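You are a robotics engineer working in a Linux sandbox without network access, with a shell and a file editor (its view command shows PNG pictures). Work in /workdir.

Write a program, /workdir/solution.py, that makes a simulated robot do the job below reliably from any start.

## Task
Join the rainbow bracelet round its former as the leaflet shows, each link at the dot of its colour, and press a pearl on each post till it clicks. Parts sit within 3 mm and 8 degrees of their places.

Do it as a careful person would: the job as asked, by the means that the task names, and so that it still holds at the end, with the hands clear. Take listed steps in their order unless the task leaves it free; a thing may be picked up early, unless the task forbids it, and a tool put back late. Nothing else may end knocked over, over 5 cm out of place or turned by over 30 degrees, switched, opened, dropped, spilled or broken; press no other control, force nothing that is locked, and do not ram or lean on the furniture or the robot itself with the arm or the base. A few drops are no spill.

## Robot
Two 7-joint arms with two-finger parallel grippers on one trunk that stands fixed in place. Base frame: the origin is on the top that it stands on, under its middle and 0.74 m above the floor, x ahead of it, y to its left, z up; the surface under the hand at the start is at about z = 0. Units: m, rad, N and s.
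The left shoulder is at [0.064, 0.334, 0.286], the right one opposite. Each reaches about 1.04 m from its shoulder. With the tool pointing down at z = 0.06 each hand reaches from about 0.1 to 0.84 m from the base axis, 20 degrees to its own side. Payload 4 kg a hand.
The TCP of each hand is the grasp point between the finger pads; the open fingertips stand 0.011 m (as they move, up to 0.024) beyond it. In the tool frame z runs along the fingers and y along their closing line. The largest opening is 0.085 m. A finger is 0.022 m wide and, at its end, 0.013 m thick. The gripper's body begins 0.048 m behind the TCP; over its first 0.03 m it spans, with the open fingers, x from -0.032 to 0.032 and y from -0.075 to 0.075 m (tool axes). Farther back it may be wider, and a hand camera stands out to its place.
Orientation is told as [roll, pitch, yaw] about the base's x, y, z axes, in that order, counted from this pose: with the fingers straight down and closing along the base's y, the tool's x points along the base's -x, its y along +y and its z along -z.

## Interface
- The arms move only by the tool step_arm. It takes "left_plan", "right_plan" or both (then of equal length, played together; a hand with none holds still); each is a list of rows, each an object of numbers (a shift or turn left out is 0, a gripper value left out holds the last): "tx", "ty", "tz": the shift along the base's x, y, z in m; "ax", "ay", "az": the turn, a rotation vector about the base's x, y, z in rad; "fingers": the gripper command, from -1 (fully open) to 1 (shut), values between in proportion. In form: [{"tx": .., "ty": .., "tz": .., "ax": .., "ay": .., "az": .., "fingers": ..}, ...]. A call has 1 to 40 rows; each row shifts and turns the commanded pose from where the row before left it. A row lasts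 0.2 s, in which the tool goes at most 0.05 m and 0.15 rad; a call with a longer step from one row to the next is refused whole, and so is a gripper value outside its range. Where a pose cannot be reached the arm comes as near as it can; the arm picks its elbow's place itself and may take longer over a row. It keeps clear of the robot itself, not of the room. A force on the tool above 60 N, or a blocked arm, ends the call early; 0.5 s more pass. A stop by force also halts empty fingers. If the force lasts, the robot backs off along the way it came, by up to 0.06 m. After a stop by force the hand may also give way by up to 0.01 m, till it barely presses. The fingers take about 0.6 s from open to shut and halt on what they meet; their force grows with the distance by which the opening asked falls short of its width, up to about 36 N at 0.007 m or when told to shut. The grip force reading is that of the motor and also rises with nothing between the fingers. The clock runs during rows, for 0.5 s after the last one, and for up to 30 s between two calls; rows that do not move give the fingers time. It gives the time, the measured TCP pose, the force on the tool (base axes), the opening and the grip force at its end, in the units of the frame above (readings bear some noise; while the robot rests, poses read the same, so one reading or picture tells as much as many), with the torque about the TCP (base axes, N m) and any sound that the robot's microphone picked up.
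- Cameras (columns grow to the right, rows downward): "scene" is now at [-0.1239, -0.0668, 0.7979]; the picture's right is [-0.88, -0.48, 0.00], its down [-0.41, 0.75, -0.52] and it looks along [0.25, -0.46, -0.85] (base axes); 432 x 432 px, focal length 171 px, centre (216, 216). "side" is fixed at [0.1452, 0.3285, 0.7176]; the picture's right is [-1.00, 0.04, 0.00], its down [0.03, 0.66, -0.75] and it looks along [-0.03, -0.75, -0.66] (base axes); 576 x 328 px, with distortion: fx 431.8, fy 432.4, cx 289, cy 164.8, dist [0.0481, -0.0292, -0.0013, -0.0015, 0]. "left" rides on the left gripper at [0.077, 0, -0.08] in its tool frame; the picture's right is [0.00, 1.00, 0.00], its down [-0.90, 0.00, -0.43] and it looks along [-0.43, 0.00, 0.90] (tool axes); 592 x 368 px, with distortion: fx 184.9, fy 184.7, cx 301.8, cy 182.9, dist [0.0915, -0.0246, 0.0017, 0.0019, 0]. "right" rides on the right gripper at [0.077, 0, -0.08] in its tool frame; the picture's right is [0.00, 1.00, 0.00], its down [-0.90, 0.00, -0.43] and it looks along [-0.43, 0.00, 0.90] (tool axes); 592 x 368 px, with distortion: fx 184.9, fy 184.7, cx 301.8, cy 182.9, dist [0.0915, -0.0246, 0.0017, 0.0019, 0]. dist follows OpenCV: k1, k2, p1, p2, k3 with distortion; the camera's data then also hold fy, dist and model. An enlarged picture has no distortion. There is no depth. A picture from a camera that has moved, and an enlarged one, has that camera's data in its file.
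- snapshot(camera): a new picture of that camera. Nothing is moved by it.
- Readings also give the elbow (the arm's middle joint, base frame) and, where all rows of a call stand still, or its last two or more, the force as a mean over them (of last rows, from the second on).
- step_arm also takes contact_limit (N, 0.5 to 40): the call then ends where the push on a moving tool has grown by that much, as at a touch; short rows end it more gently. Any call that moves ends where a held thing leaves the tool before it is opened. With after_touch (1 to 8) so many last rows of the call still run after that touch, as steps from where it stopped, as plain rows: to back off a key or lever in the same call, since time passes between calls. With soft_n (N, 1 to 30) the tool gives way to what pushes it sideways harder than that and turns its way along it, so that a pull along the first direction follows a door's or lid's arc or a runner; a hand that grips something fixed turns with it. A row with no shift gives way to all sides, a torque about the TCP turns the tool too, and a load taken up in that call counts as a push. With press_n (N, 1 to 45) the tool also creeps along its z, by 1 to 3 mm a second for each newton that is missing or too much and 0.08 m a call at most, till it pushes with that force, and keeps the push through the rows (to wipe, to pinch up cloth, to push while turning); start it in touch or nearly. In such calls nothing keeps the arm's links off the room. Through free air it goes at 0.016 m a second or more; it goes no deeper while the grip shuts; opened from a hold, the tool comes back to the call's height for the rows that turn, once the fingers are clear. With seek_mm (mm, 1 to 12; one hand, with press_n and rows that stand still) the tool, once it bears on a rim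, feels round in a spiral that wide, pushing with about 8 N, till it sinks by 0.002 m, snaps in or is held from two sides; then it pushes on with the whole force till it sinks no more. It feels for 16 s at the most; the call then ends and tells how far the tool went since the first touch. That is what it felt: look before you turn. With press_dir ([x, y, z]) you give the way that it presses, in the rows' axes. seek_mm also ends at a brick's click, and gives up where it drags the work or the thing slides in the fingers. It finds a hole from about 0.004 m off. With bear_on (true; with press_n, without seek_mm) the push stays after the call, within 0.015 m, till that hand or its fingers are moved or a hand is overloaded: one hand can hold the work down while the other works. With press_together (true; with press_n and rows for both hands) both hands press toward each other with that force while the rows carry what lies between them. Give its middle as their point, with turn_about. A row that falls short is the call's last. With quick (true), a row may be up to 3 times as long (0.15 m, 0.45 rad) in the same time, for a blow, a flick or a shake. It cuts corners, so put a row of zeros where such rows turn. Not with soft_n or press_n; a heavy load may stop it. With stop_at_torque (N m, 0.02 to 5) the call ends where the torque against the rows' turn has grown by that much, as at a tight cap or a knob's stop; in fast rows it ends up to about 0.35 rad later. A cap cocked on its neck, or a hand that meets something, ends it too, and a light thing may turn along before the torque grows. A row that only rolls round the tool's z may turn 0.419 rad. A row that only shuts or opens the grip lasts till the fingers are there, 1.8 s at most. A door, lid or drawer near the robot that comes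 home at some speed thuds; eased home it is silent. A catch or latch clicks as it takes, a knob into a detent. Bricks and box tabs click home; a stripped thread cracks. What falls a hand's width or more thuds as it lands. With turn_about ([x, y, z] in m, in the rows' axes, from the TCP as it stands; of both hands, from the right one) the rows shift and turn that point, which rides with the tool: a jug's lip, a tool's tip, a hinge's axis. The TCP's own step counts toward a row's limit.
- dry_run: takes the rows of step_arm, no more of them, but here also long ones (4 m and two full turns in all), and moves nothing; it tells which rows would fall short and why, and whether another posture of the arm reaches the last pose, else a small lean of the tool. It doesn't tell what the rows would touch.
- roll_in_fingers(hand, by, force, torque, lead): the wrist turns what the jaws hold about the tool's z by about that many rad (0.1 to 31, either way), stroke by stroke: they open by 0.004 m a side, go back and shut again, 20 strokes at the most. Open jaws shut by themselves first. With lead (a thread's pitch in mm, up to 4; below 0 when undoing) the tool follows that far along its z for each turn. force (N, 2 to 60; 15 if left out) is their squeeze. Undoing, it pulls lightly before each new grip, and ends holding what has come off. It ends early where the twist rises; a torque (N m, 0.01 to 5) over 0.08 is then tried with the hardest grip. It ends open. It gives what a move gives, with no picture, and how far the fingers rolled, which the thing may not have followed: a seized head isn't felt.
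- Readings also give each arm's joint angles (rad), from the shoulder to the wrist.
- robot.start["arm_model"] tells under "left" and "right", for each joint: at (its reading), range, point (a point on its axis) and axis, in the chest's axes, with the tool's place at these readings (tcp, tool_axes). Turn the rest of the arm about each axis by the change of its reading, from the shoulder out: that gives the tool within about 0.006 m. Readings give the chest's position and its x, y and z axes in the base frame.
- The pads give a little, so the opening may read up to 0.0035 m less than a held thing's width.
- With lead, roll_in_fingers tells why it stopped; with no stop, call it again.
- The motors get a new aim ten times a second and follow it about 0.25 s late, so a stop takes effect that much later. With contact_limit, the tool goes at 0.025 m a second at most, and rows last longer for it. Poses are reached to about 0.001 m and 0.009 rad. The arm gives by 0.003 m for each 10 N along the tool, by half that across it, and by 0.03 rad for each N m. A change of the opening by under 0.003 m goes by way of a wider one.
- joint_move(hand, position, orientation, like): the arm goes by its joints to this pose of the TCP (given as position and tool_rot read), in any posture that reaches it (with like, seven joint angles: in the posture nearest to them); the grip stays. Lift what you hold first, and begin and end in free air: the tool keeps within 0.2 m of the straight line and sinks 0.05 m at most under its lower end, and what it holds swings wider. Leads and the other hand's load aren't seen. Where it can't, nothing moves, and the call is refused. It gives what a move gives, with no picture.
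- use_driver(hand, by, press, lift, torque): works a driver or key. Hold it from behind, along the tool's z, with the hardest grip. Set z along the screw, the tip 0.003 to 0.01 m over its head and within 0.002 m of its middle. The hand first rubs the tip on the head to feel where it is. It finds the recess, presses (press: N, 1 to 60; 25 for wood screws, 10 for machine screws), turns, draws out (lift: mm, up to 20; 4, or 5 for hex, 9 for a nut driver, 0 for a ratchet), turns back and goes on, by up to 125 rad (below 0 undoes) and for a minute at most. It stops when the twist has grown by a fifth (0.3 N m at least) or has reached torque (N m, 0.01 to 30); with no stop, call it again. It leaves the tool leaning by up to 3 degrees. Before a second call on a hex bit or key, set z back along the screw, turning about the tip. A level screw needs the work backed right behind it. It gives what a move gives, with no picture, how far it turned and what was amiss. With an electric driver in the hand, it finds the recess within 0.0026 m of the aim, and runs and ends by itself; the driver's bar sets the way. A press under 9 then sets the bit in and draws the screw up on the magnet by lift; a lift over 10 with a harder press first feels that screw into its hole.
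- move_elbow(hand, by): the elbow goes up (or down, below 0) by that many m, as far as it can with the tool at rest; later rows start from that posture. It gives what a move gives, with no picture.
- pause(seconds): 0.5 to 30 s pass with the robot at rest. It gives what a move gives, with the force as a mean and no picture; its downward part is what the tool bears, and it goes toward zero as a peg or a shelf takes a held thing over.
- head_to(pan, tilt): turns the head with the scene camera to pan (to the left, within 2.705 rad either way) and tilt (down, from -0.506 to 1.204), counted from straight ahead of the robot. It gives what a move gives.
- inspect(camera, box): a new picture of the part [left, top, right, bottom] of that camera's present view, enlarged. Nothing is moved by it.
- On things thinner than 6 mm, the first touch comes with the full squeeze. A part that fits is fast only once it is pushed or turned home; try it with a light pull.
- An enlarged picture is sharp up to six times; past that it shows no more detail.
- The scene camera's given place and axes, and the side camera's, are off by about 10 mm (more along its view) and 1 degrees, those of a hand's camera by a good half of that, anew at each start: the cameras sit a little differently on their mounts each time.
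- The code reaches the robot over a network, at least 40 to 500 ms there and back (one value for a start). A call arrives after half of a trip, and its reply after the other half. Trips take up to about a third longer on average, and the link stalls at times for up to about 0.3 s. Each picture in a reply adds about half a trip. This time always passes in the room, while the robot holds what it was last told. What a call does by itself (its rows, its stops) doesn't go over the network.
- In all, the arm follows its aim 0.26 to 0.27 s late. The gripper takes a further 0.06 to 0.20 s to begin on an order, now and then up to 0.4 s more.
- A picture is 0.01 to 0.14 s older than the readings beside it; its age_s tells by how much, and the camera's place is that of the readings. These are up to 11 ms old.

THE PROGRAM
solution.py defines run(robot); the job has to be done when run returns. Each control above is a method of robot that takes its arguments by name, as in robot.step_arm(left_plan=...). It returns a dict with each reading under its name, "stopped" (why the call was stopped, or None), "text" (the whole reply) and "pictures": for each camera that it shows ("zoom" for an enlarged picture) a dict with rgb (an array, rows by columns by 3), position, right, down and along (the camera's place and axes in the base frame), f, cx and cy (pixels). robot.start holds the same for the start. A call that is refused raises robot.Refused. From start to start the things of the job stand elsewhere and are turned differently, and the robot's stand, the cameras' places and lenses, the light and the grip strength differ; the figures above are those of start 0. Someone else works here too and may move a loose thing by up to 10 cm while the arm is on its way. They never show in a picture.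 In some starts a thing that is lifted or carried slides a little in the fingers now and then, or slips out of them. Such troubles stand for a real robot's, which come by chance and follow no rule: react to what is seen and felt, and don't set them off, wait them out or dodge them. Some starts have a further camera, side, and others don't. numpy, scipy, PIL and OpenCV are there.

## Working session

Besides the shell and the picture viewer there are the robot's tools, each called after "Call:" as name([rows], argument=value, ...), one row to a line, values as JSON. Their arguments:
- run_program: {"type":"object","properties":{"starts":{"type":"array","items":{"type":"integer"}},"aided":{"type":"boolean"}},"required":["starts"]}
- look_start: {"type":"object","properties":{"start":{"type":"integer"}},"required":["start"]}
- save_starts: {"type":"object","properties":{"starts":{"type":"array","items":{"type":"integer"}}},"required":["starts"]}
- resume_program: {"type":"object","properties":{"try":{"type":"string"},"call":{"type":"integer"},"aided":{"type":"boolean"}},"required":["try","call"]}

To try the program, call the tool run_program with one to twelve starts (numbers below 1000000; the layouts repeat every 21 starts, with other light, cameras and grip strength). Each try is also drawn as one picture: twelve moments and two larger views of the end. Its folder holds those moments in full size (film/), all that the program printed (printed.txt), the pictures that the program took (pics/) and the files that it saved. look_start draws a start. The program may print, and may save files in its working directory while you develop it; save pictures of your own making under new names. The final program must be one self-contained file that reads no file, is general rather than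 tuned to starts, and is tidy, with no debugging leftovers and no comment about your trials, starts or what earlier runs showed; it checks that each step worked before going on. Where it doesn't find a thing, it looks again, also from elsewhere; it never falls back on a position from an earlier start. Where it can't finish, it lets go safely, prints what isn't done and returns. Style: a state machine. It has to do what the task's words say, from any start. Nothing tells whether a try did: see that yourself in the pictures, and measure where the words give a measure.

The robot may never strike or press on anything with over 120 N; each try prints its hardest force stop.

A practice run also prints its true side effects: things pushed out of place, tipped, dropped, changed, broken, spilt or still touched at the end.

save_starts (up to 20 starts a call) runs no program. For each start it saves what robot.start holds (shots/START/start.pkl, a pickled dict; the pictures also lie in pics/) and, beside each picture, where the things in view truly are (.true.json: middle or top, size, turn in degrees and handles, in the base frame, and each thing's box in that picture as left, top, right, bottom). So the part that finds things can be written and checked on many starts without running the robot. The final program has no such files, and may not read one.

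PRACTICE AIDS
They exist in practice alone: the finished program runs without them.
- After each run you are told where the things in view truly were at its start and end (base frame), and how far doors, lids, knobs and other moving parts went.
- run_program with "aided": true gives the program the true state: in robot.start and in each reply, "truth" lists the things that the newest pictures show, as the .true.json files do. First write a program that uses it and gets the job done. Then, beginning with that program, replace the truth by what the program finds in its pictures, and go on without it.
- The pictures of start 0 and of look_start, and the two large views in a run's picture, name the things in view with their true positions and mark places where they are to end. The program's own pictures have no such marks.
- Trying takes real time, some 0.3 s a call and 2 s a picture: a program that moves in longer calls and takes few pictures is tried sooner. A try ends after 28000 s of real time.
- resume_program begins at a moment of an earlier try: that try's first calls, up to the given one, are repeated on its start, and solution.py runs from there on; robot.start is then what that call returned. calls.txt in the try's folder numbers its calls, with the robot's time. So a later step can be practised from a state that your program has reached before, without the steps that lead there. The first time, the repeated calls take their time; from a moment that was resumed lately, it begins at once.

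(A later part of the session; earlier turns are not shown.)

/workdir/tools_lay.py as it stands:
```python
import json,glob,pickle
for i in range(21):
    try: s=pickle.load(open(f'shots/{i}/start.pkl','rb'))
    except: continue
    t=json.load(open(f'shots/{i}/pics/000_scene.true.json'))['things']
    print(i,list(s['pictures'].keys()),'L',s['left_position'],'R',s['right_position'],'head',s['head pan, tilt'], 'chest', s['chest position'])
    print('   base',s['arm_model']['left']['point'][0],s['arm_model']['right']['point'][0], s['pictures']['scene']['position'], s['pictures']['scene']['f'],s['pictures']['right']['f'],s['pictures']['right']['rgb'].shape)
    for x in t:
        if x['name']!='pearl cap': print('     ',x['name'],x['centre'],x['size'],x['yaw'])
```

View /workdir/my/scenes_a.png

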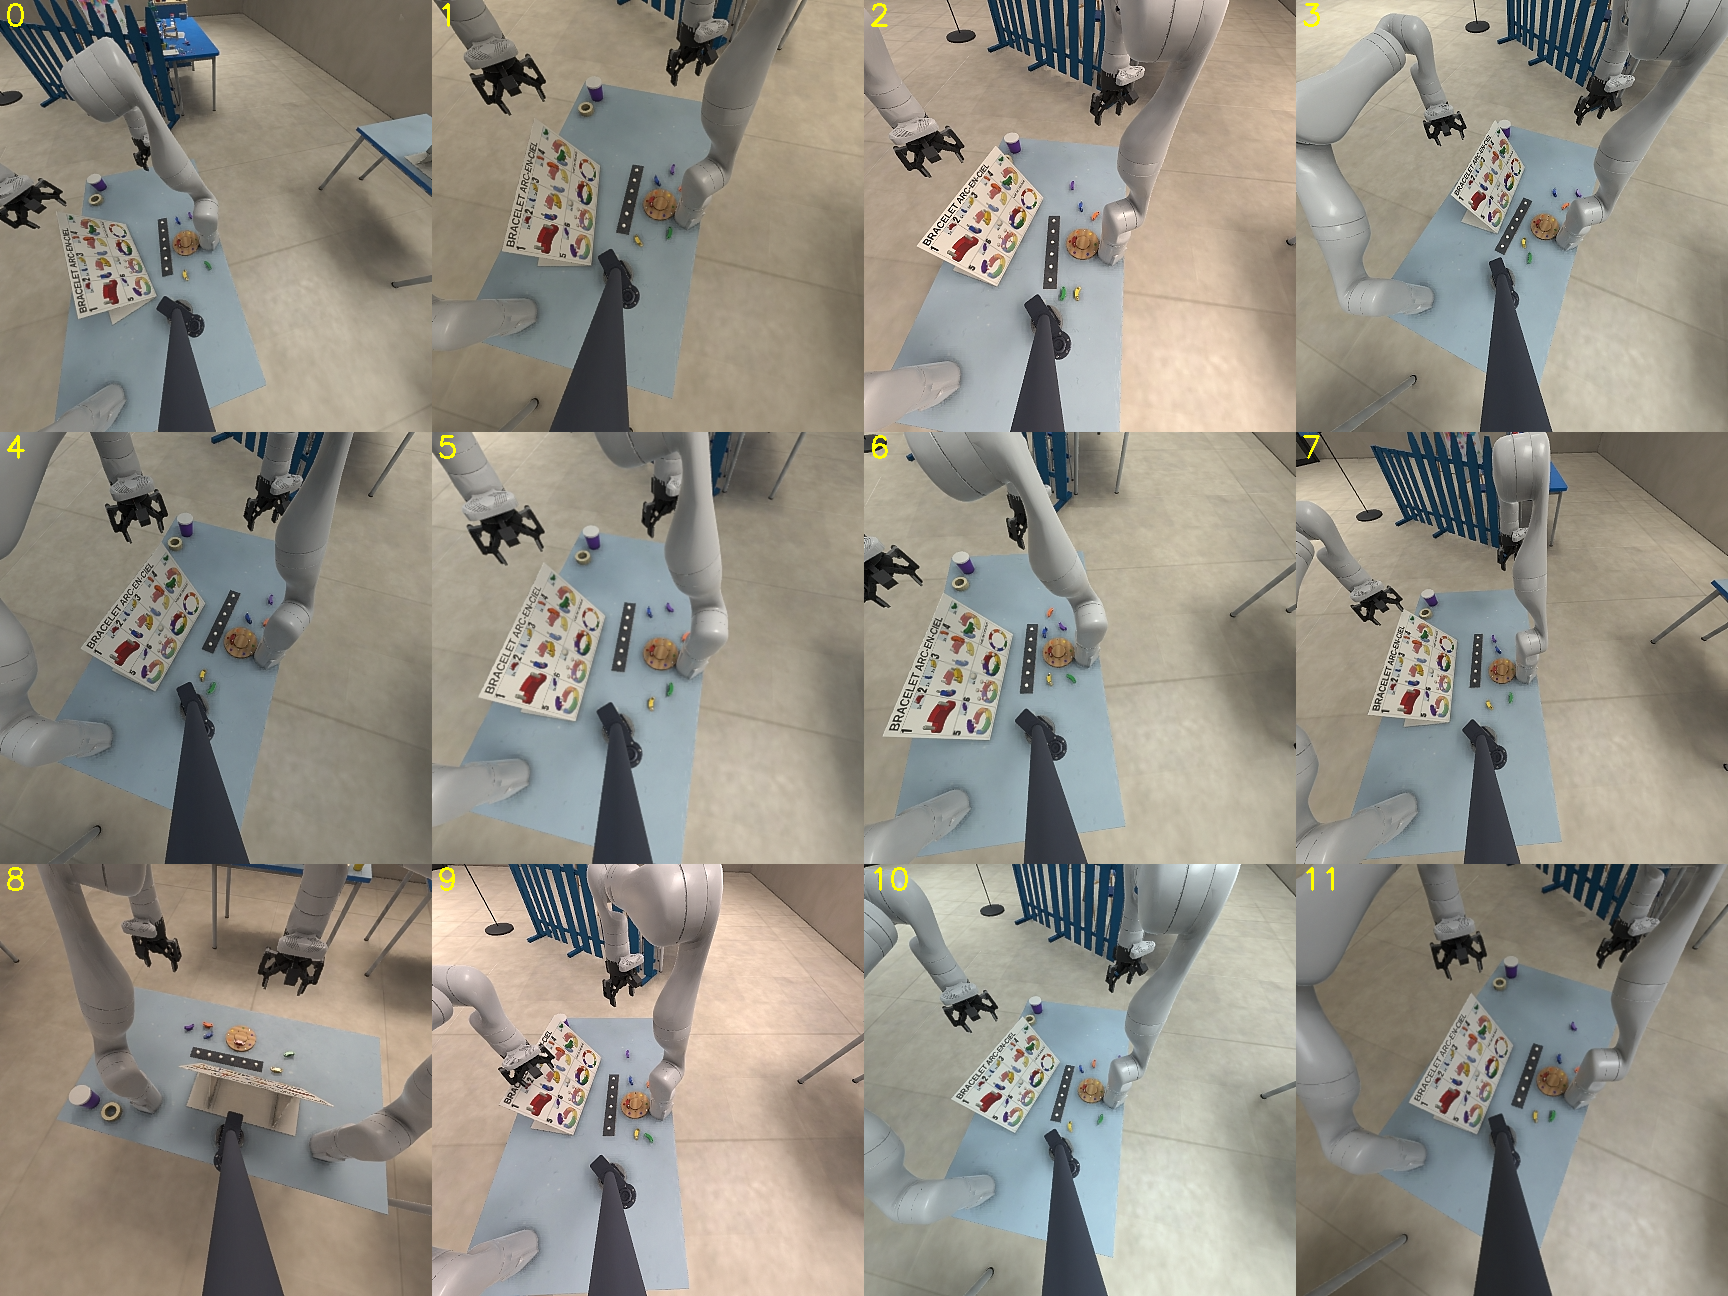

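```bash
cd /workdir; cat > solution.py <<'E'
import numpy as np, cv2, pickle
def run(robot):
    print(robot.start.keys())
    print(robot.start.get('truth'))
    def save(r,name):
        p=r['pictures']['zoom']; print(name,p['rgb'].shape,{k:v for k,v in p.items() if k!='rgb'})
    save(robot.inspect(camera='scene',box=[60,110,220,270]),'a')
    save(robot.inspect(camera='scene',box=[190,150,270,250]),'b')
    save(robot.inspect(camera='side',box=[240,120,340,220]),'c')
    save(robot.inspect(camera='side',box=[80,200,300,328]),'d')
    r=robot.snapshot(camera='right'); print(r.keys()); print(r['text'])
E
```

```text
(no output)
```

Call:
run_program(starts=[1], aided=true)

```text
start 1: the program ran to its end; ended at 1 s after 5 calls; force stops 0; side effects: none; picture: runs/003_start1/film.png
truly, at the start (base frame, m): bracelet link middle [0.169, -0.389, 0.011], turned 9.0 degrees; bracelet link middle [0.074, -0.12, 0.015], turned 90.0 degrees; bracelet link middle [0.035, -0.235, 0.011], turned -132.0 degrees; bracelet link middle [0.251, -0.315, 0.015], turned 83.0 degrees; bracelet link middle [0.261, -0.399, 0.011], turned 50.0 degrees; pearl cap middle [0.151, -0.103, 0.011], turned -42.0 degrees; pearl cap middle [0.189, -0.136, 0.011], turned -42.0 degrees; pearl cap middle [0.226, -0.169, 0.011], turned -42.0 degrees; pearl cap middle [0.263, -0.202, 0.011], turned -42.0 degrees; pearl cap middle [0.301, -0.236, 0.011], turned -42.0 degrees; pearl cap middle [0.338, -0.269, 0.011], turned -42.0 degrees; rainbow bracelet leaflet middle [0.312, 0.043, 0.133], turned -31.0 degrees; starter link middle [0.179, -0.245, 0.027], turned 45.0 degrees
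truly, at the end (base frame, m): bracelet link middle [0.169, -0.389, 0.011], turned 9.0 degrees; bracelet link middle [0.074, -0.12, 0.015], turned 90.0 degrees; bracelet link middle [0.035, -0.235, 0.011], turned -132.0 degrees; bracelet link middle [0.251, -0.315, 0.015], turned 83.0 degrees; bracelet link middle [0.261, -0.399, 0.011], turned 50.0 degrees; pearl cap middle [0.151, -0.103, 0.011], turned -42.0 degrees; pearl cap middle [0.189, -0.136, 0.011], turned -42.0 degrees; pearl cap middle [0.226, -0.169, 0.011], turned -42.0 degrees; pearl cap middle [0.263, -0.202, 0.011], turned -42.0 degrees; pearl cap middle [0.301, -0.236, 0.011], turned -42.0 degrees; pearl cap middle [0.338, -0.269, 0.011], turned -42.0 degrees; rainbow bracelet leaflet middle [0.312, 0.043, 0.133], turned -31.0 degrees; starter link middle [0.179, -0.245, 0.027], turned 45.0 degrees
link', 'centre': [0.251, -0.315, 0.015], 'size': [0.017, 0.048, 0.029], 'yaw': 83.0, 'tilt': 0, 'foot_top_z': [0.0, 0.029]}, {'name': 'bracelet link', 'centre': [0.261, -0.399, 0.011], 'size': [0.017, 0.048, 0.021], 'yaw': 50.0, 'tilt': 0, 'foot_top_z': [0.0, 0.021]}, {'name': 'pearl cap', 'centre': [0.151, -0.103, 0.011], 'size': [0.013, 0.013, 0.011], 'yaw': -42.0, 'tilt': 0, 'foot_top_z': [0.005, 0.016]}, {'name': 'pearl cap', 'centre': [0.189, -0.136, 0.011], 'size': [0.013, 0.013, 0.011], 'yaw': -42.0, 'tilt': 0, 'foot_top_z': [0.005, 0.016]}, {'name': 'pearl cap', 'centre': [0.226, -0.169, 0.011], 'size': [0.013, 0.013, 0.011], 'yaw': -42.0, 'tilt': 0, 'foot_top_z': [0.005, 0.016]}, {'name': 'pearl cap', 'centre': [0.263, -0.202, 0.011], 'size': [0.013, 0.013, 0.011], 'yaw': -42.0, 'tilt': 0, 'foot_top_z': [0.005, 0.016]}, {'name': 'pearl cap', 'centre': [0.301, -0.236, 0.011], 'size': [0.013, 0.013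, 0.011], 'yaw': -42.0, 'tilt': 0, 'foot_top_z': [0.005, 0.016]}, {'name': 'pearl cap', 'centre': [0.338, -0.269, 0.011], 'size': [0.013, 0.013, 0.011], 'yaw': -42.0, 'tilt': 0, 'foot_top_z': [0.005, 0.016]}, {'name': 'rainbow bracelet leaflet', 'centre': [0.312, 0.043, 0.133], 'size': [0.42, 0.193, 0.265], 'yaw': -31.0, 'tilt': 0, 'foot_top_z': [0.0, 0.265]}, {'name': 'starter link', 'centre': [0.179, -0.245, 0.027], 'size': [0.017, 0.048, 0.029], 'yaw': 45.0, 'tilt': 0, 'foot_top_z': [0.012, 0.041]}]
a (432, 432, 3) {'position': array([-0.1083, -0.033 ,  0.7859]), 'right': array([-0.5373, -0.8434,  0.    ]), 'down': array([-0.7861,  0.5008, -0.3624]), 'along': array([ 0.3056, -0.1947, -0.932 ]), 'f': 565.6, 'cx': 421.2, 'cy': 286.2, 'age_s': 0.041}
b (432, 432, 3) {'position': array([-0.1083, -0.033 ,  0.7859]), 'right': array([-0.5373, -0.8434,  0.    ]), 'down': array([-0.7861,  0.5008, -0.3624]), 'along': array([ 0.3056, -0.1947, -0.932 ]), 'f': 904.9, 'cx': 155.5, 'cy': 285.1, 'age_s': 0.041}
c (326, 576, 3) {'position': array([0.1053, 0.0011, 0.9642]), 'right': array([-0.986 , -0.1669,  0.    ]), 'down': array([-0.1581,  0.934 , -0.3204]), 'along': array([ 0.0535, -0.3159, -0.9473]), 'f': 1108.2, 'cx': 284.6, 'cy': 146.1, 'age_s': 0.023}
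d (326, 576, 3) {'position': array([0.1053, 0.0011, 0.9642]), 'right': array([-0.986 , -0.1669,  0.    ]), 'down': array([-0.1581,  0.934 , -0.3204]), 'along': array([ 0.0535, -0.3159, -0.9473]), 'f': 871.2, 'cx': 537.9, 'cy': -89.5, 'age_s': 0.036}
dict_keys(['stopped', 'text', 'taken', 'truth', 'pictures'])
taken
```

Call:
save_starts(starts=[20,21,22,29,33,41,50])

```text
shots/20: start.pkl, pics/000_scene.true.json, pics/000_right.true.json, pics/000_left.true.json, pics/000_side.true.json
shots/21: start.pkl, pics/000_scene.true.json, pics/000_right.true.json, pics/000_left.true.json, pics/000_side.true.json
shots/22: start.pkl, pics/000_scene.true.json, pics/000_right.true.json, pics/000_left.true.json, pics/000_side.true.json
shots/29: start.pkl, pics/000_scene.true.json, pics/000_right.true.json, pics/000_left.true.json, pics/000_side.true.json
shots/33: start.pkl, pics/000_scene.true.json, pics/000_right.true.json, pics/000_left.true.json, pics/000_side.true.json
shots/41: start.pkl, pics/000_scene.true.json, pics/000_right.true.json, pics/000_left.true.json, pics/000_side.true.json
shots/50: start.pkl, pics/000_scene.true.json, pics/000_right.true.json, pics/000_left.true.json, pics/000_side.true.json
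```

```bash
cd /workdir; ls -R runs/003_start1; cat runs/003_start1/calls.txt; sed -i 's/range(21)/[20,21,22,29,33,41,50]/' tools_lay.py; python3 tools_lay.py; python3 -c "
import cv2,glob,numpy as np
f=sorted(glob.glob('runs/003_start1/pics/*zoom*.png')); print(f)
"
```

```text
runs/003_start1:
calls.txt
film
film.png
pics
printed.txt
solution.py

runs/003_start1/film:
00_0s.png
01_0s.png
02_0s.png
03_0s.png
04_0s.png
05_0s.png
06_1s.png
07_1s.png
08_1s.png
09_1s.png
10_1s.png
11_1s.png

runs/003_start1/pics:
000_left.json
000_left.png
000_right.json
000_right.png
000_scene.json
000_scene.png
000_side.json
000_side.png
001_zoom.json
001_zoom.png
002_zoom.json
002_zoom.png
003_zoom.json
003_zoom.png
004_zoom.json
004_zoom.png
005_right.json
005_right.png
1 0.1 s inspect
2 0.2 s inspect
3 0.3 s inspect
4 0.4 s inspect
5 0.5 s snapshot
20 ['scene', 'right', 'left', 'side'] L [0.4566, -0.0553, 0.3622] R [0.5003, -0.5625, 0.2926] head [-0.721, 1.054] chest [-0.0, -0.0001, 0.2859]
   base [0.06, 0.33, -0.1283] [0.06, -0.33, -0.1283] [-0.1047 -0.0486  0.7958] 217.9 184.9 (368, 592, 3)
      bracelet link [0.206, -0.489, 0.011] [0.017, 0.048, 0.021] 32.0
      bracelet link [0.132, -0.195, 0.015] [0.017, 0.048, 0.029] 55.0
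      bracelet link [-0.005, -0.222, 0.011] [0.017, 0.048, 0.021] -115.0
      bracelet link [0.304, -0.385, 0.015] [0.017, 0.048, 0.029] 95.0
      bracelet link [0.424, -0.474, 0.011] [0.017, 0.048, 0.021] 45.0
      rainbow bracelet leaflet [0.45, -0.151, 0.133] [0.42, 0.193, 0.265] -53.0
      sealed paste pot [0.813, -0.389, 0.042] [0.075, 0.075, 0.083] -45.0
      felt pearl pad [0.295, -0.248, 0.003] [0.31, 0.05, 0.005] -43.0
21 ['scene', 'right', 'left', 'side'] L [0.4579, -0.0421, 0.3622] R [0.4481, -0.5542, 0.2561] head [-0.651, 1.031] chest [0.0001, -0.0001, 0.2859]
   base [0.06, 0.33, -0.1283] [0.06, -0.33, -0.1283] [-0.1    -0.0457  0.7975] 224.3 184.9 (368, 592, 3)
      bracelet link [0.158, -0.429, 0.011] [0.017, 0.048, 0.021] 25.0
      bracelet link [0.068, -0.135, 0.015] [0.017, 0.048, 0.029] 50.0
      bracelet link [0.0, -0.224, 0.011] [0.017, 0.048, 0.021] -110.0
      bracelet link [0.265, -0.351, 0.015] [0.017, 0.048, 0.029] 58.0
      bracelet link [0.217, -0.409, 0.011] [0.017, 0.048, 0.021] 68.0
      rainbow bracelet leaflet [0.358, -0.017, 0.133] [0.42, 0.193, 0.265] -28.0
      felt pearl pad [0.245, -0.209, 0.003] [0.31, 0.05, 0.005] -47.0
22 ['scene', 'right', 'left', 'side'] L [0.4597, -0.0134, 0.3619] R [0.4351, -0.6234, 0.272] head [-0.393, 1.127] chest [-0.0, -0.0, 0.2859]
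   base [0.06, 0.33, -0.1283] [0.06, -0.33, -0.1283] [-0.0975 -0.0259  0.7906] 167.5 184.9 (368, 592, 3)
      bracelet link [0.169, -0.389, 0.011] [0.017, 0.048, 0.021] 9.0
      bracelet link [0.074, -0.12, 0.015] [0.017, 0.048, 0.029] 90.0
      bracelet link [0.035, -0.235, 0.011] [0.017, 0.048, 0.021] -133.0
      bracelet link [0.251, -0.315, 0.015] [0.017, 0.048, 0.029] 83.0
      bracelet link [0.261, -0.399, 0.011] [0.017, 0.048, 0.021] 50.0
      rainbow bracelet leaflet [0.312, 0.043, 0.133] [0.42, 0.193, 0.265] -31.0
29 ['scene', 'right', 'left', 'side'] L [0.3858, 0.2505, 0.3069] R [0.4483, -0.1016, 0.3068] head [0.155, 1.021] chest [0.0001, 0.0001, 0.2857]
   base [0.06, 0.33, -0.1283] [0.06, -0.33, -0.1283] [-0.0846  0.0117  0.7983] 206.1 184.9 (368, 592, 3)
      bracelet link [0.457, 0.209, 0.011] [0.017, 0.048, 0.021] 178.0
      bracelet link [0.315, -0.125, 0.015] [0.017, 0.048, 0.029] -179.0
      bracelet link [0.401, -0.165, 0.011] [0.017, 0.048, 0.021] 24.0
      bracelet link [0.406, 0.191, 0.015] [0.017, 0.048, 0.029] -137.0
      bracelet link [0.423, 0.285, 0.011] [0.017, 0.048, 0.021] -145.0
      starter link [0.396, 0.05, 0.027] [0.017, 0.048, 0.029] -180.0
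      felt pearl pad [0.315, 0.086, 0.003] [0.31, 0.05, 0.005] 91.0
      rainbow bracelet leaflet [0.169, -0.023, 0.133] [0.42, 0.193, 0.265] 89.0
33 ['scene', 'right', 'left', 'side'] L [0.4587, -0.0334, 0.3618] R [0.4822, -0.5198, 0.2674] head [-0.846, 1.176] chest [-0.0001, 0.0, 0.2859]
   base [0.06, 0.33, -0.1283] [0.06, -0.33, -0.1283] [-0.1179 -0.0475  0.7874] 202.2 184.9 (368, 592, 3)
      bracelet link [0.222, -0.489, 0.011] [0.017, 0.048, 0.021] 50.0
      bracelet link [0.116, -0.152, 0.015] [0.017, 0.048, 0.029] 72.0
      bracelet link [0.11, -0.214, 0.011] [0.017, 0.048, 0.021] -135.0
      bracelet link [0.101, -0.43, 0.015] [0.017, 0.048, 0.029] 83.0
      bracelet link [0.327, -0.564, 0.011] [0.017, 0.048, 0.021] 64.0
      rainbow bracelet leaflet [0.392, -0.081, 0.133] [0.42, 0.193, 0.265] -40.0
      felt pearl pad [0.312, -0.324, 0.003] [0.31, 0.05, 0.005] -58.0
      sealed paste pot [0.813, -0.389, 0.042] [0.075, 0.075, 0.083] -45.0
      masking tape roll [0.757, -0.304, 0.012] [0.068, 0.065, 0.024] -45.0
      starter link [0.179, -0.316, 0.027] [0.017, 0.048, 0.029] 45.0
41 ['scene', 'right', 'left', 'side'] L [0.4578, -0.0431, 0.3619] R [0.409, -0.6184, 0.3014] head [-0.686, 1.117] chest [-0.0001, 0.0001, 0.2857]
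   base [0.06, 0.33, -0.1283] [0.06, -0.33, -0.1283] [-0.1069 -0.0435  0.791 ] 200.1 184.9 (368, 592, 3)
      bracelet link [0.206, -0.489, 0.011] [0.017, 0.048, 0.021] 32.0
      bracelet link [0.132, -0.195, 0.015] [0.017, 0.048, 0.029] 56.0
      bracelet link [-0.005, -0.222, 0.011] [0.017, 0.048, 0.021] -115.0
      bracelet link [0.304, -0.384, 0.015] [0.017, 0.048, 0.029] 95.0
      bracelet link [0.424, -0.474, 0.011] [0.017, 0.048, 0.021] 45.0
      rainbow bracelet leaflet [0.451, -0.151, 0.133] [0.42, 0.193, 0.265] -53.0
      felt pearl pad [0.295, -0.248, 0.003] [0.31, 0.05, 0.005] -43.0
50 ['scene', 'right', 'left', 'side'] L [0.5014, 0.354, 0.261] R [0.4576, -0.0442, 0.2697] head [-0.009, 1.056] chest [-0.0001, -0.0001, 0.2857]
   base [0.06, 0.33, -0.1283] [0.06, -0.33, -0.1283] [-8.650e-02 -6.000e-04  7.956e-01] 167.4 184.9 (368, 592, 3)
      bracelet link [0.457, 0.209, 0.011] [0.017, 0.048, 0.021] 178.0
      bracelet link [0.315, -0.125, 0.015] [0.017, 0.048, 0.029] -179.0
      bracelet link [0.401, -0.165, 0.011] [0.017, 0.048, 0.021] 24.0
      bracelet link [0.406, 0.191, 0.015] [0.017, 0.048, 0.029] -137.0
      bracelet link [0.423, 0.285, 0.011] [0.017, 0.048, 0.021] -145.0
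      starter link [0.396, 0.05, 0.027] [0.017, 0.048, 0.029] -180.0
      felt pearl pad [0.315, 0.086, 0.003] [0.31, 0.05, 0.005] 91.0
      rainbow bracelet leaflet [0.169, -0.023, 0.133] [0.42, 0.193, 0.265] 89.0
['runs/003_start1/pics/001_zoom.png', 'runs/003_start1/pics/002_zoom.png', 'runs/003_start1/pics/003_zoom.png', 'runs/003_start1/pics/004_zoom.png']
```

```bash
cd /workdir; python3 -c "
import cv2,glob,numpy as np
a=cv2.imread('runs/003_start1/pics/001_zoom.png'); a=cv2.rotate(a,cv2.ROTATE_90_CLOCKWISE); 
b=cv2.imread('runs/003_start1/pics/002_zoom.png')
cv2.imwrite('my/a.png',cv2.resize(np.hstack([a,b]),None,fx=2,fy=2,interpolation=cv2.INTER_CUBIC))
"
```

```text
(no output)
```

View /workdir/my/a.png

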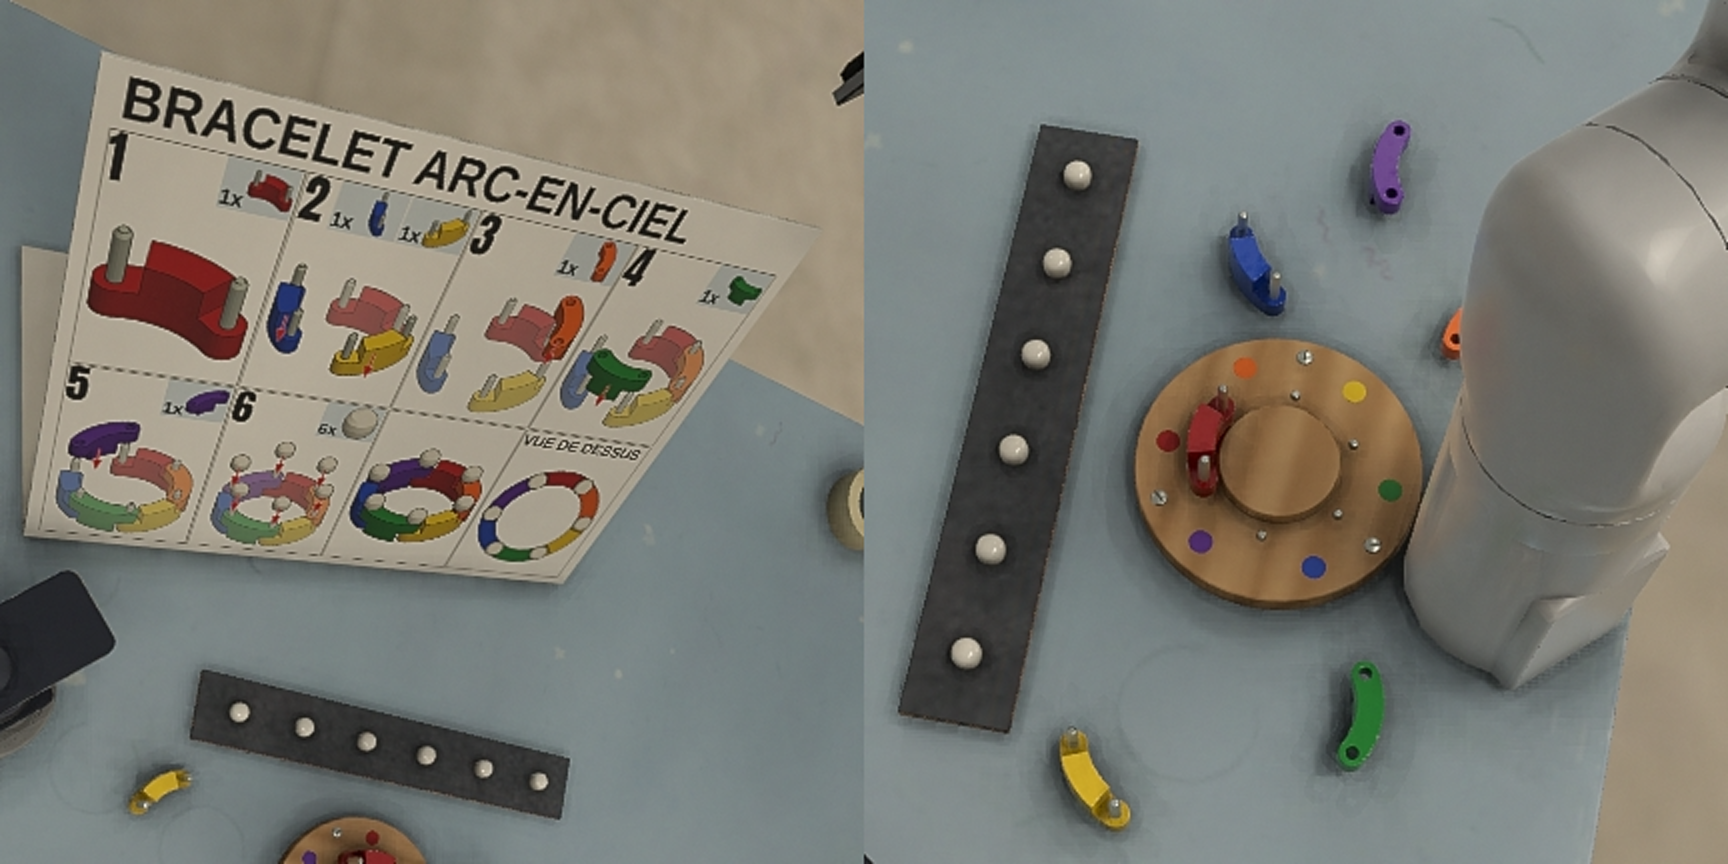

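View /workdir/runs/003_start1/film.png

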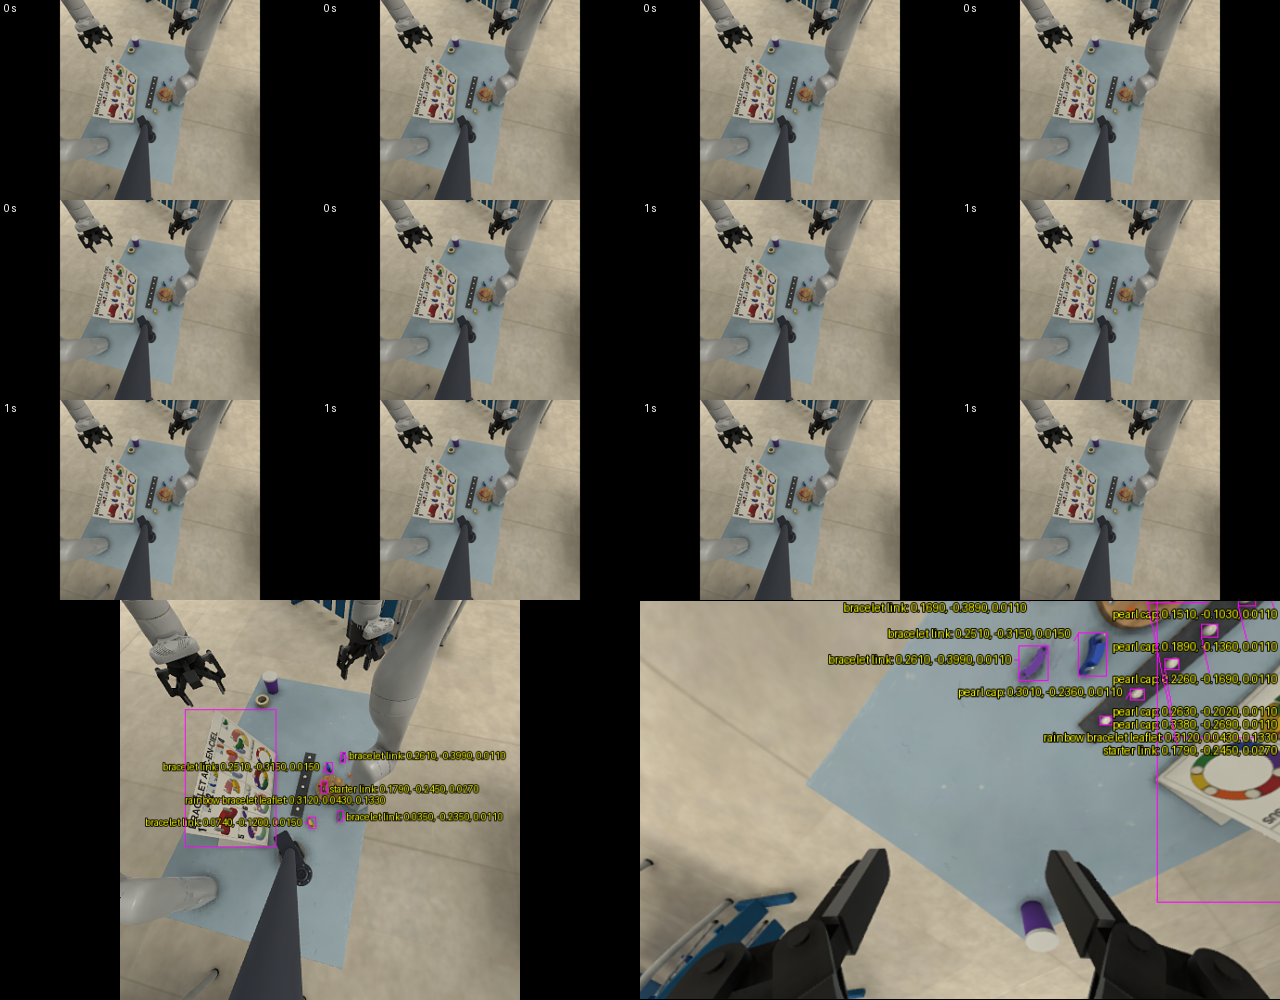

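```bash
cd /workdir; cat > solution.py <<'E'
import numpy as np, cv2, pickle
def run(robot):
    def save(r,name):
        p=r['pictures']['zoom']; print(name,p['rgb'].shape,{k:v for k,v in p.items() if k!='rgb'})
    save(robot.inspect(camera='scene',box=[80,195,152,267]),'a')
    save(robot.inspect(camera='scene',box=[95,130,167,202]),'a')
    save(robot.inspect(camera='scene',box=[215,190,245,220]),'b')
    s=robot.start
    for h in ('left','right'):
      for tgt in ([0.155,-0.27,0.15],[0.155,-0.27,0.03],[0.169,-0.389,0.02],[0.035,-0.235,0.02],[0.074,-0.12,0.02]):
        p=np.array(s[h+'_position']); d=np.array(tgt)-p
        r=robot.dry_run(**{h+'_plan':[dict(tx=d[0],ty=d[1]),dict(tz=d[2])]})
        print(h,tgt,r)
E
```

```text
(no output)
```

Call:
run_program(starts=[1])

```text
start 1: the program ran to its end; ended at 1 s after 13 calls; force stops 0; side effects: none; picture: runs/005_start1/film.png
truly, at the start (base frame, m): bracelet link middle [0.169, -0.389, 0.011], turned 9.0 degrees; bracelet link middle [0.074, -0.12, 0.015], turned 90.0 degrees; bracelet link middle [0.035, -0.235, 0.011], turned -132.0 degrees; bracelet link middle [0.251, -0.315, 0.015], turned 83.0 degrees; bracelet link middle [0.261, -0.399, 0.011], turned 50.0 degrees; pearl cap middle [0.151, -0.103, 0.011], turned -42.0 degrees; pearl cap middle [0.189, -0.136, 0.011], turned -42.0 degrees; pearl cap middle [0.226, -0.169, 0.011], turned -42.0 degrees; pearl cap middle [0.263, -0.202, 0.011], turned -42.0 degrees; pearl cap middle [0.301, -0.236, 0.011], turned -42.0 degrees; pearl cap middle [0.338, -0.269, 0.011], turned -42.0 degrees; rainbow bracelet leaflet middle [0.312, 0.043, 0.133], turned -31.0 degrees; starter link middle [0.179, -0.245, 0.027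], turned 45.0 degrees
truly, at the end (base frame, m): bracelet link middle [0.169, -0.389, 0.011], turned 9.0 degrees; bracelet link middle [0.074, -0.12, 0.015], turned 90.0 degrees; bracelet link middle [0.035, -0.235, 0.011], turned -132.0 degrees; bracelet link middle [0.251, -0.315, 0.015], turned 83.0 degrees; bracelet link middle [0.261, -0.399, 0.011], turned 50.0 degrees; pearl cap middle [0.151, -0.103, 0.011], turned -42.0 degrees; pearl cap middle [0.189, -0.136, 0.011], turned -42.0 degrees; pearl cap middle [0.226, -0.169, 0.011], turned -42.0 degrees; pearl cap middle [0.263, -0.202, 0.011], turned -42.0 degrees; pearl cap middle [0.301, -0.236, 0.011], turned -42.0 degrees; pearl cap middle [0.338, -0.269, 0.011], turned -42.0 degrees; rainbow bracelet leaflet middle [0.312, 0.043, 0.133], turned -31.0 degrees; starter link middle [0.179, -0.245, 0.027], turned 45.0 degrees
 robot's body; short by 0.105 m and 0.0 rad; no clear posture reaches the last pose from here; it does with the tool turned by [-0.192, 0.192, 0.0] rad about the base axes)", 'right hand would fall short': "row 2 (row 2: the arm would meet the robot's body; short by 0.105 m and 0.0 rad; no clear posture reaches the last pose from here; it does with the tool turned by [-0.192, 0.192, 0.0] rad about the base axes)", 'pictures': {}}
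right [0.155, -0.27, 0.03] {'stopped': None, 'text': "right hand would fall short: row 2 (row 2: the arm would meet the robot's body; short by 0.226 m and 0.0 rad; no clear posture reaches the last pose from here; it does with the tool turned by [-0.524, 0.0, 0.0] rad about the base axes)", 'right hand would fall short': "row 2 (row 2: the arm would meet the robot's body; short by 0.226 m and 0.0 rad; no clear posture reaches the last pose from here; it does with the tool turned by [-0.524, 0.0, 0.0] rad about the base axes)", 'pictures': {}}
right [0.169, -0.389, 0.02] {'stopped': None, 'text': "right hand would fall short: row 2 (row 2: the arm would meet the robot's body; short by 0.187 m and 0.0 rad; no clear posture reaches the last pose from here; it does with the tool turned by [0.0, 0.524, 0.0] rad about the base axes)", 'right hand would fall short': "row 2 (row 2: the arm would meet the robot's body; short by 0.187 m and 0.0 rad; no clear posture reaches the last pose from here; it does with the tool turned by [0.0, 0.524, 0.0] rad about the base axes)", 'pictures': {}}
right [0.035, -0.235, 0.02] {'stopped': None, 'text': "right hand would fall short: row 1, 2 (row 1: the arm would meet the robot's body; short by 0.109 m and 0.0 rad; no clear posture reaches the last pose from here)", 'right hand would fall short': "row 1, 2 (row 1: the arm would meet the robot's body; short by 0.109 m and 0.0 rad; no clear posture reaches the last pose from here)", 'pictures': {}}
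right [0.074, -0.12, 0.02] {'stopped': None, 'text': 'right hand would fall short: row 2 (row 2: joint 4, 7 at its end (1 is at the shoulder); short by 0.06 m and 0.0 rad; no clear posture reaches the last pose from here; it does with the tool turned by [-0.262, 0.0, 0.0] rad about the base axes)', 'right hand would fall short': 'row 2 (row 2: joint 4, 7 at its end (1 is at the shoulder); short by 0.06 m and 0.0 rad; no clear posture reaches the last pose from here; it does with the tool turned by [-0.262, 0.0, 0.0] rad about the base axes)', 'pictures': {}}
```

```bash
cd /workdir; cut -c1-420 runs/005_start1/printed.txt | sed "s/'left hand would.*//; s/'right hand would.*//" | head -9; python3 -c "
import cv2,glob,numpy as np
a=cv2.imread('runs/005_start1/pics/001_zoom.png'); a=cv2.rotate(a,cv2.ROTATE_90_CLOCKWISE); 
b=cv2.imread('runs/005_start1/pics/002_zoom.png'); b=cv2.rotate(b,cv2.ROTATE_90_CLOCKWISE); 
cv2.imwrite('my/a.png',cv2.resize(np.hstack([a,b]),None,fx=2,fy=2,interpolation=cv2.INTER_CUBIC))
"
```

```text
a (432, 432, 3) {'position': array([-0.1083, -0.033 ,  0.7859]), 'right': array([-0.5373, -0.8434,  0.    ]), 'down': array([-0.7861,  0.5008, -0.3624]), 'along': array([ 0.3056, -0.1947, -0.932 ]), 'f': 1256.8, 'cx': 816.0, 'cy': 126.0, 'age_s': 0.031}
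a (432, 432, 3) {'position': array([-0.1083, -0.033 ,  0.7859]), 'right': array([-0.5373, -0.8434,  0.    ]), 'down': array([-0.7861,  0.5008, -0.3624]), 'along': array([ 0.3056, -0.1947, -0.932 ]), 'f': 1256.8, 'cx': 726.0, 'cy': 516.0, 'age_s': 0.055}
b (432, 432, 3) {'position': array([-0.1083, -0.033 ,  0.7859]), 'right': array([-0.5373, -0.8434,  0.    ]), 'down': array([-0.7861,  0.5008, -0.3624]), 'along': array([ 0.3056, -0.1947, -0.932 ]), 'f': 3016.4, 'cx': 14.4, 'cy': 374.4, 'age_s': 0.055}
left [0.155, -0.27, 0.15] {'stopped': None, 'text': 
left [0.155, -0.27, 0.03] {'stopped': None, 'text': 
left [0.169, -0.389, 0.02] {'stopped': None, 'text': 
left [0.035, -0.235, 0.02] {'stopped': None, 'text': 
left [0.074, -0.12, 0.02] {'stopped': None, 'text': 'every row is in reach', 'every row is in reach': '', 'pictures': {}}
right [0.155, -0.27, 0.15] {'stopped': None, 'text': "right hand would fall short: row 2 (row 2: the arm would meet the robot's body; short by 0.105 m and 0.0 rad; no clear posture reaches the last pose from here; it does with the tool turned by [-0.192, 0.192, 0.0] rad about the base axes)", 
```

View /workdir/my/a.png

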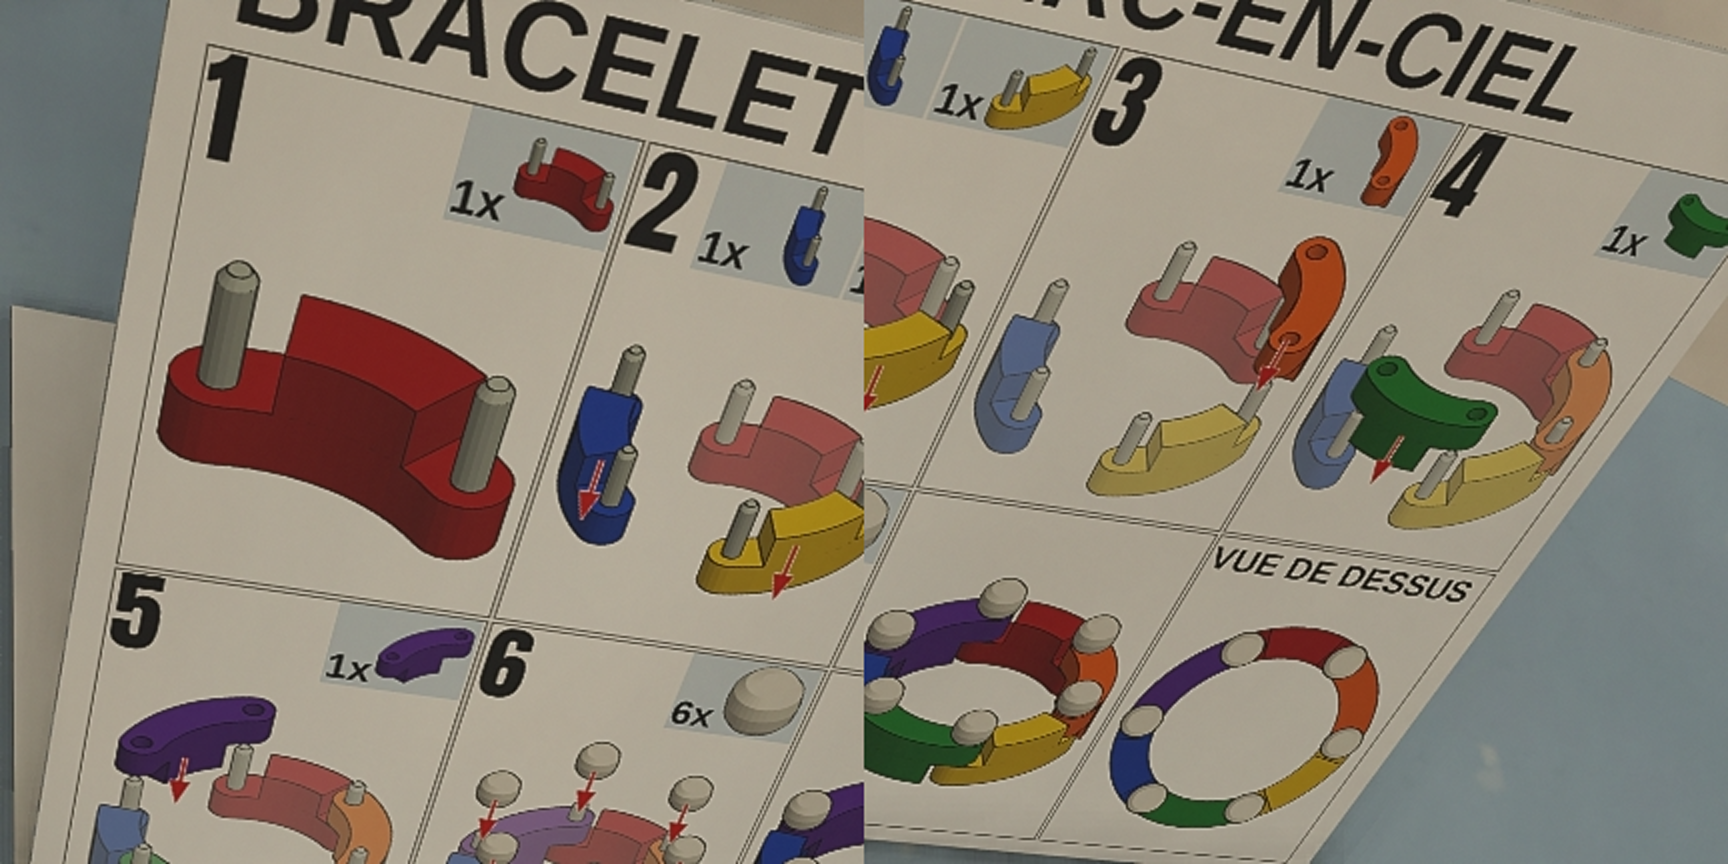

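```bash
cd /workdir; grep '^left' runs/005_start1/printed.txt | cut -c1-330
```

```text
left [0.155, -0.27, 0.15] {'stopped': None, 'text': 'left hand would fall short: row 1, 2 (row 1: the arm would meet the other arm; short by 0.064 m and 0.0 rad; no clear posture reaches the last pose from here; it does with the tool turned by [-0.192, 0.192, 0.0] rad about the base axes)', 'left hand would fall short': 'row 1, 
left [0.155, -0.27, 0.03] {'stopped': None, 'text': 'left hand would fall short: row 1, 2 (row 1: the arm would meet the other arm; short by 0.064 m and 0.0 rad; no clear posture reaches the last pose from here; it does with the tool turned by [-0.262, 0.0, 0.0] rad about the base axes)', 'left hand would fall short': 'row 1, 2 
left [0.169, -0.389, 0.02] {'stopped': None, 'text': 'left hand would fall short: row 1, 2 (row 1: the arm would meet the other arm; short by 0.166 m and 0.0 rad; no clear posture reaches the last pose from here)', 'left hand would fall short': 'row 1, 2 (row 1: the arm would meet the other arm; short by 0.166 m and 0.0 rad; no 
left [0.035, -0.235, 0.02] {'stopped': None, 'text': 'left hand would fall short: row 2 (row 2: the arm would meet the other arm; short by 0.331 m and 0.0 rad; no clear posture reaches the last pose from here)', 'left hand would fall short': 'row 2 (row 2: the arm would meet the other arm; short by 0.331 m and 0.0 rad; no clear 
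left [0.074, -0.12, 0.02] {'stopped': None, 'text': 'every row is in reach', 'every row is in reach': '', 'pictures': {}}
```

```bash
cd /workdir; mkdir -p dev; cat > dev/lib.py <<'E'
import numpy as np, cv2, pickle, time
from scipy.spatial.transform import Rotation as Rot
R0=np.diag([-1.,1.,-1.])
def rv(v): return Rot.from_rotvec(v).as_matrix()
def logR(R): return Rot.from_matrix(R).as_rotvec()
def Rz(a): return rv([0,0,a])
def from_rpy(r): return Rot.from_euler('xyz',r).as_matrix()@R0
def to_rpy(R): return Rot.from_matrix(R@R0.T).as_euler('xyz')
def tool(yaw,lean=0.,roll=0.):
    """yaw of the tool; lean about closing axis (+: body moves to the tool's +x (camera) side)"""
    return Rz(yaw)@R0@rv([0,-lean,0])@rv([roll,0,0])
class Arm:
    def __init__(s,m,chest=np.array([0,0,0.2858])):
        s.at=np.array(m['at']); s.rng=np.array(m['range']); s.P=np.array(m['point'])+chest
        s.A=np.array(m['axis']); s.A/=np.linalg.norm(s.A,axis=1)[:,None]
        s.tcp=np.array(m['tcp'])+chest; s.R=np.array(m['tool_axes']).T
    def fk(s,q):
        R=np.eye(3); t=np.zeros(3); P=[];A=[];F=[]
        for i in range(7):
            p=R@s.P[i]+t; a=R@s.A[i]; P.append(p);A.append(a)
            Q=rv(a*(q[i]-s.at[i])); R=Q@R; t=Q@(t-p)+p; F.append((R,t))
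        return R@s.tcp+t,R@s.R,np.array(P),np.array(A),F
class Bot:
    def __init__(s,robot):
        s.r=robot; s.last=robot.start; s.log=[]
    def pose(s,h): return np.array(s.last[h+'_position']),from_rpy(s.last[h+'_tool_rot'])
    def q(s,h): return np.array(s.last[h+'_joint angles'])
    def rows(s,p0,R0_,p1,R1,dl=0.04,da=0.13):
        d=np.array(p1)-p0; w=logR(R1@R0_.T); n=int(max(1,np.ceil(np.linalg.norm(d)/dl),np.ceil(np.linalg.norm(w)/da)))
        return [dict(tx=d[0]/n,ty=d[1]/n,tz=d[2]/n,ax=w[0]/n,ay=w[1]/n,az=w[2]/n) for _ in range(n)]
    def step(s,h,rows,**k):
        r=s.r.step_arm(**{h+'_plan':rows},**k); s.last=r; return r
    def go(s,h,p,R=None,dl=0.04,da=0.13,fingers=None,**k):
        p0,R_=s.pose(h); R=R_ if R is None else R
        rows=s.rows(p0,R_,p,R,dl,da)
        if fingers is not None:
            for x in rows: x['fingers']=fingers
        while rows:
            r=s.step(h,rows[:40],**k); rows=rows[40:]
            if r['stopped']: break
        p1,R1=s.pose(h)
        print('go',h,np.round(p,4),'err',np.round((p1-p)*1e3,1),np.round(logR(R1@R.T),3),'q',r[h+'_joint angles'],'stop',r['stopped'])
        return r
    def jm(s,h,p,R,like=None):
        k={} if like is None else dict(like=[float(x) for x in like])
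        r=s.r.joint_move(hand=h,position=[float(x) for x in p],orientation=[float(x) for x in to_rpy(R)],**k); s.last=r
        print('jm',h,np.round(p,4),r[h+'_position'],'q',r[h+'_joint angles'],r['stopped']); return r
    def dry(s,h,poses):
        p0,R_=s.pose(h); rows=[]
        for p,R in poses:
            rows+=s.rows(p0,R_,p,R,9,9); p0,R_=np.array(p),R
        return s.r.dry_run(**{h+'_plan':rows})['text']
    def zoom(s,cam,pic,X,z=6):
        u,v=project(pic,np.array([X]))[0]; H,W=pic['rgb'].shape[:2]; w,h=W/z/2,H/z/2
        u=np.clip(u,w,W-w); v=np.clip(v,h,H-h)
        return s.r.inspect(camera=cam,box=[float(u-w),float(v-h),float(u+w),float(v+h)])['pictures']['zoom']
def project(pic,X):
    R=np.array([pic['right'],pic['down'],pic['along']]); c=(np.asarray(X)-pic['position'])@R.T
    x,y=c[:,0]/c[:,2],c[:,1]/c[:,2]
    if pic.get('dist') is not None:
        k1,k2,p1,p2,k3=pic['dist']; r2=x*x+y*y; g=1+k1*r2+k2*r2*r2+k3*r2**3
        x,y=x*g+2*p1*x*y+p2*(r2+2*x*x),y*g+p1*(r2+2*y*y)+2*p2*x*y
    return np.stack([pic['f']*x+pic['cx'],pic.get('fy',pic['f'])*y+pic['cy']],1)
E
cat > solution.py <<'E'
import sys,os; sys.path.insert(0,'/workdir/dev')
from lib import *
def run(robot):
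    print(os.getcwd())
    b=Bot(robot); t=time.time()
    # layout 8: former in the open
    C=np.array([0.4296,0.05,0.02])
    b.go('right',[0.35,-0.35,0.36])
    pics=[]
    for (dx,dy,z,yaw,lean) in [(0.0,0,0.10,np.pi,0),(0.0,0.0,0.06,np.pi/2,0.5),(0.0,0,0.06,np.pi,0.7)]:
        R=tool(yaw,lean)
        b.go('left',[0.43,0.05,0.25],R)
        r=b.go('left',[C[0]+dx,C[1]+dy,z],R)
        print(r.keys(),r['pictures'].keys(),time.time()-t)
        pic=r['pictures']['left']
        for X,zz in ((C,2.5),([0.396,0.05,0.03],6)):
            pics.append(b.zoom('left',pic,X,zz))
        print(time.time()-t)
    print(r['text'])
    pickle.dump(pics,open('pics.pkl','wb'))
E
```

```text
(no output)
```

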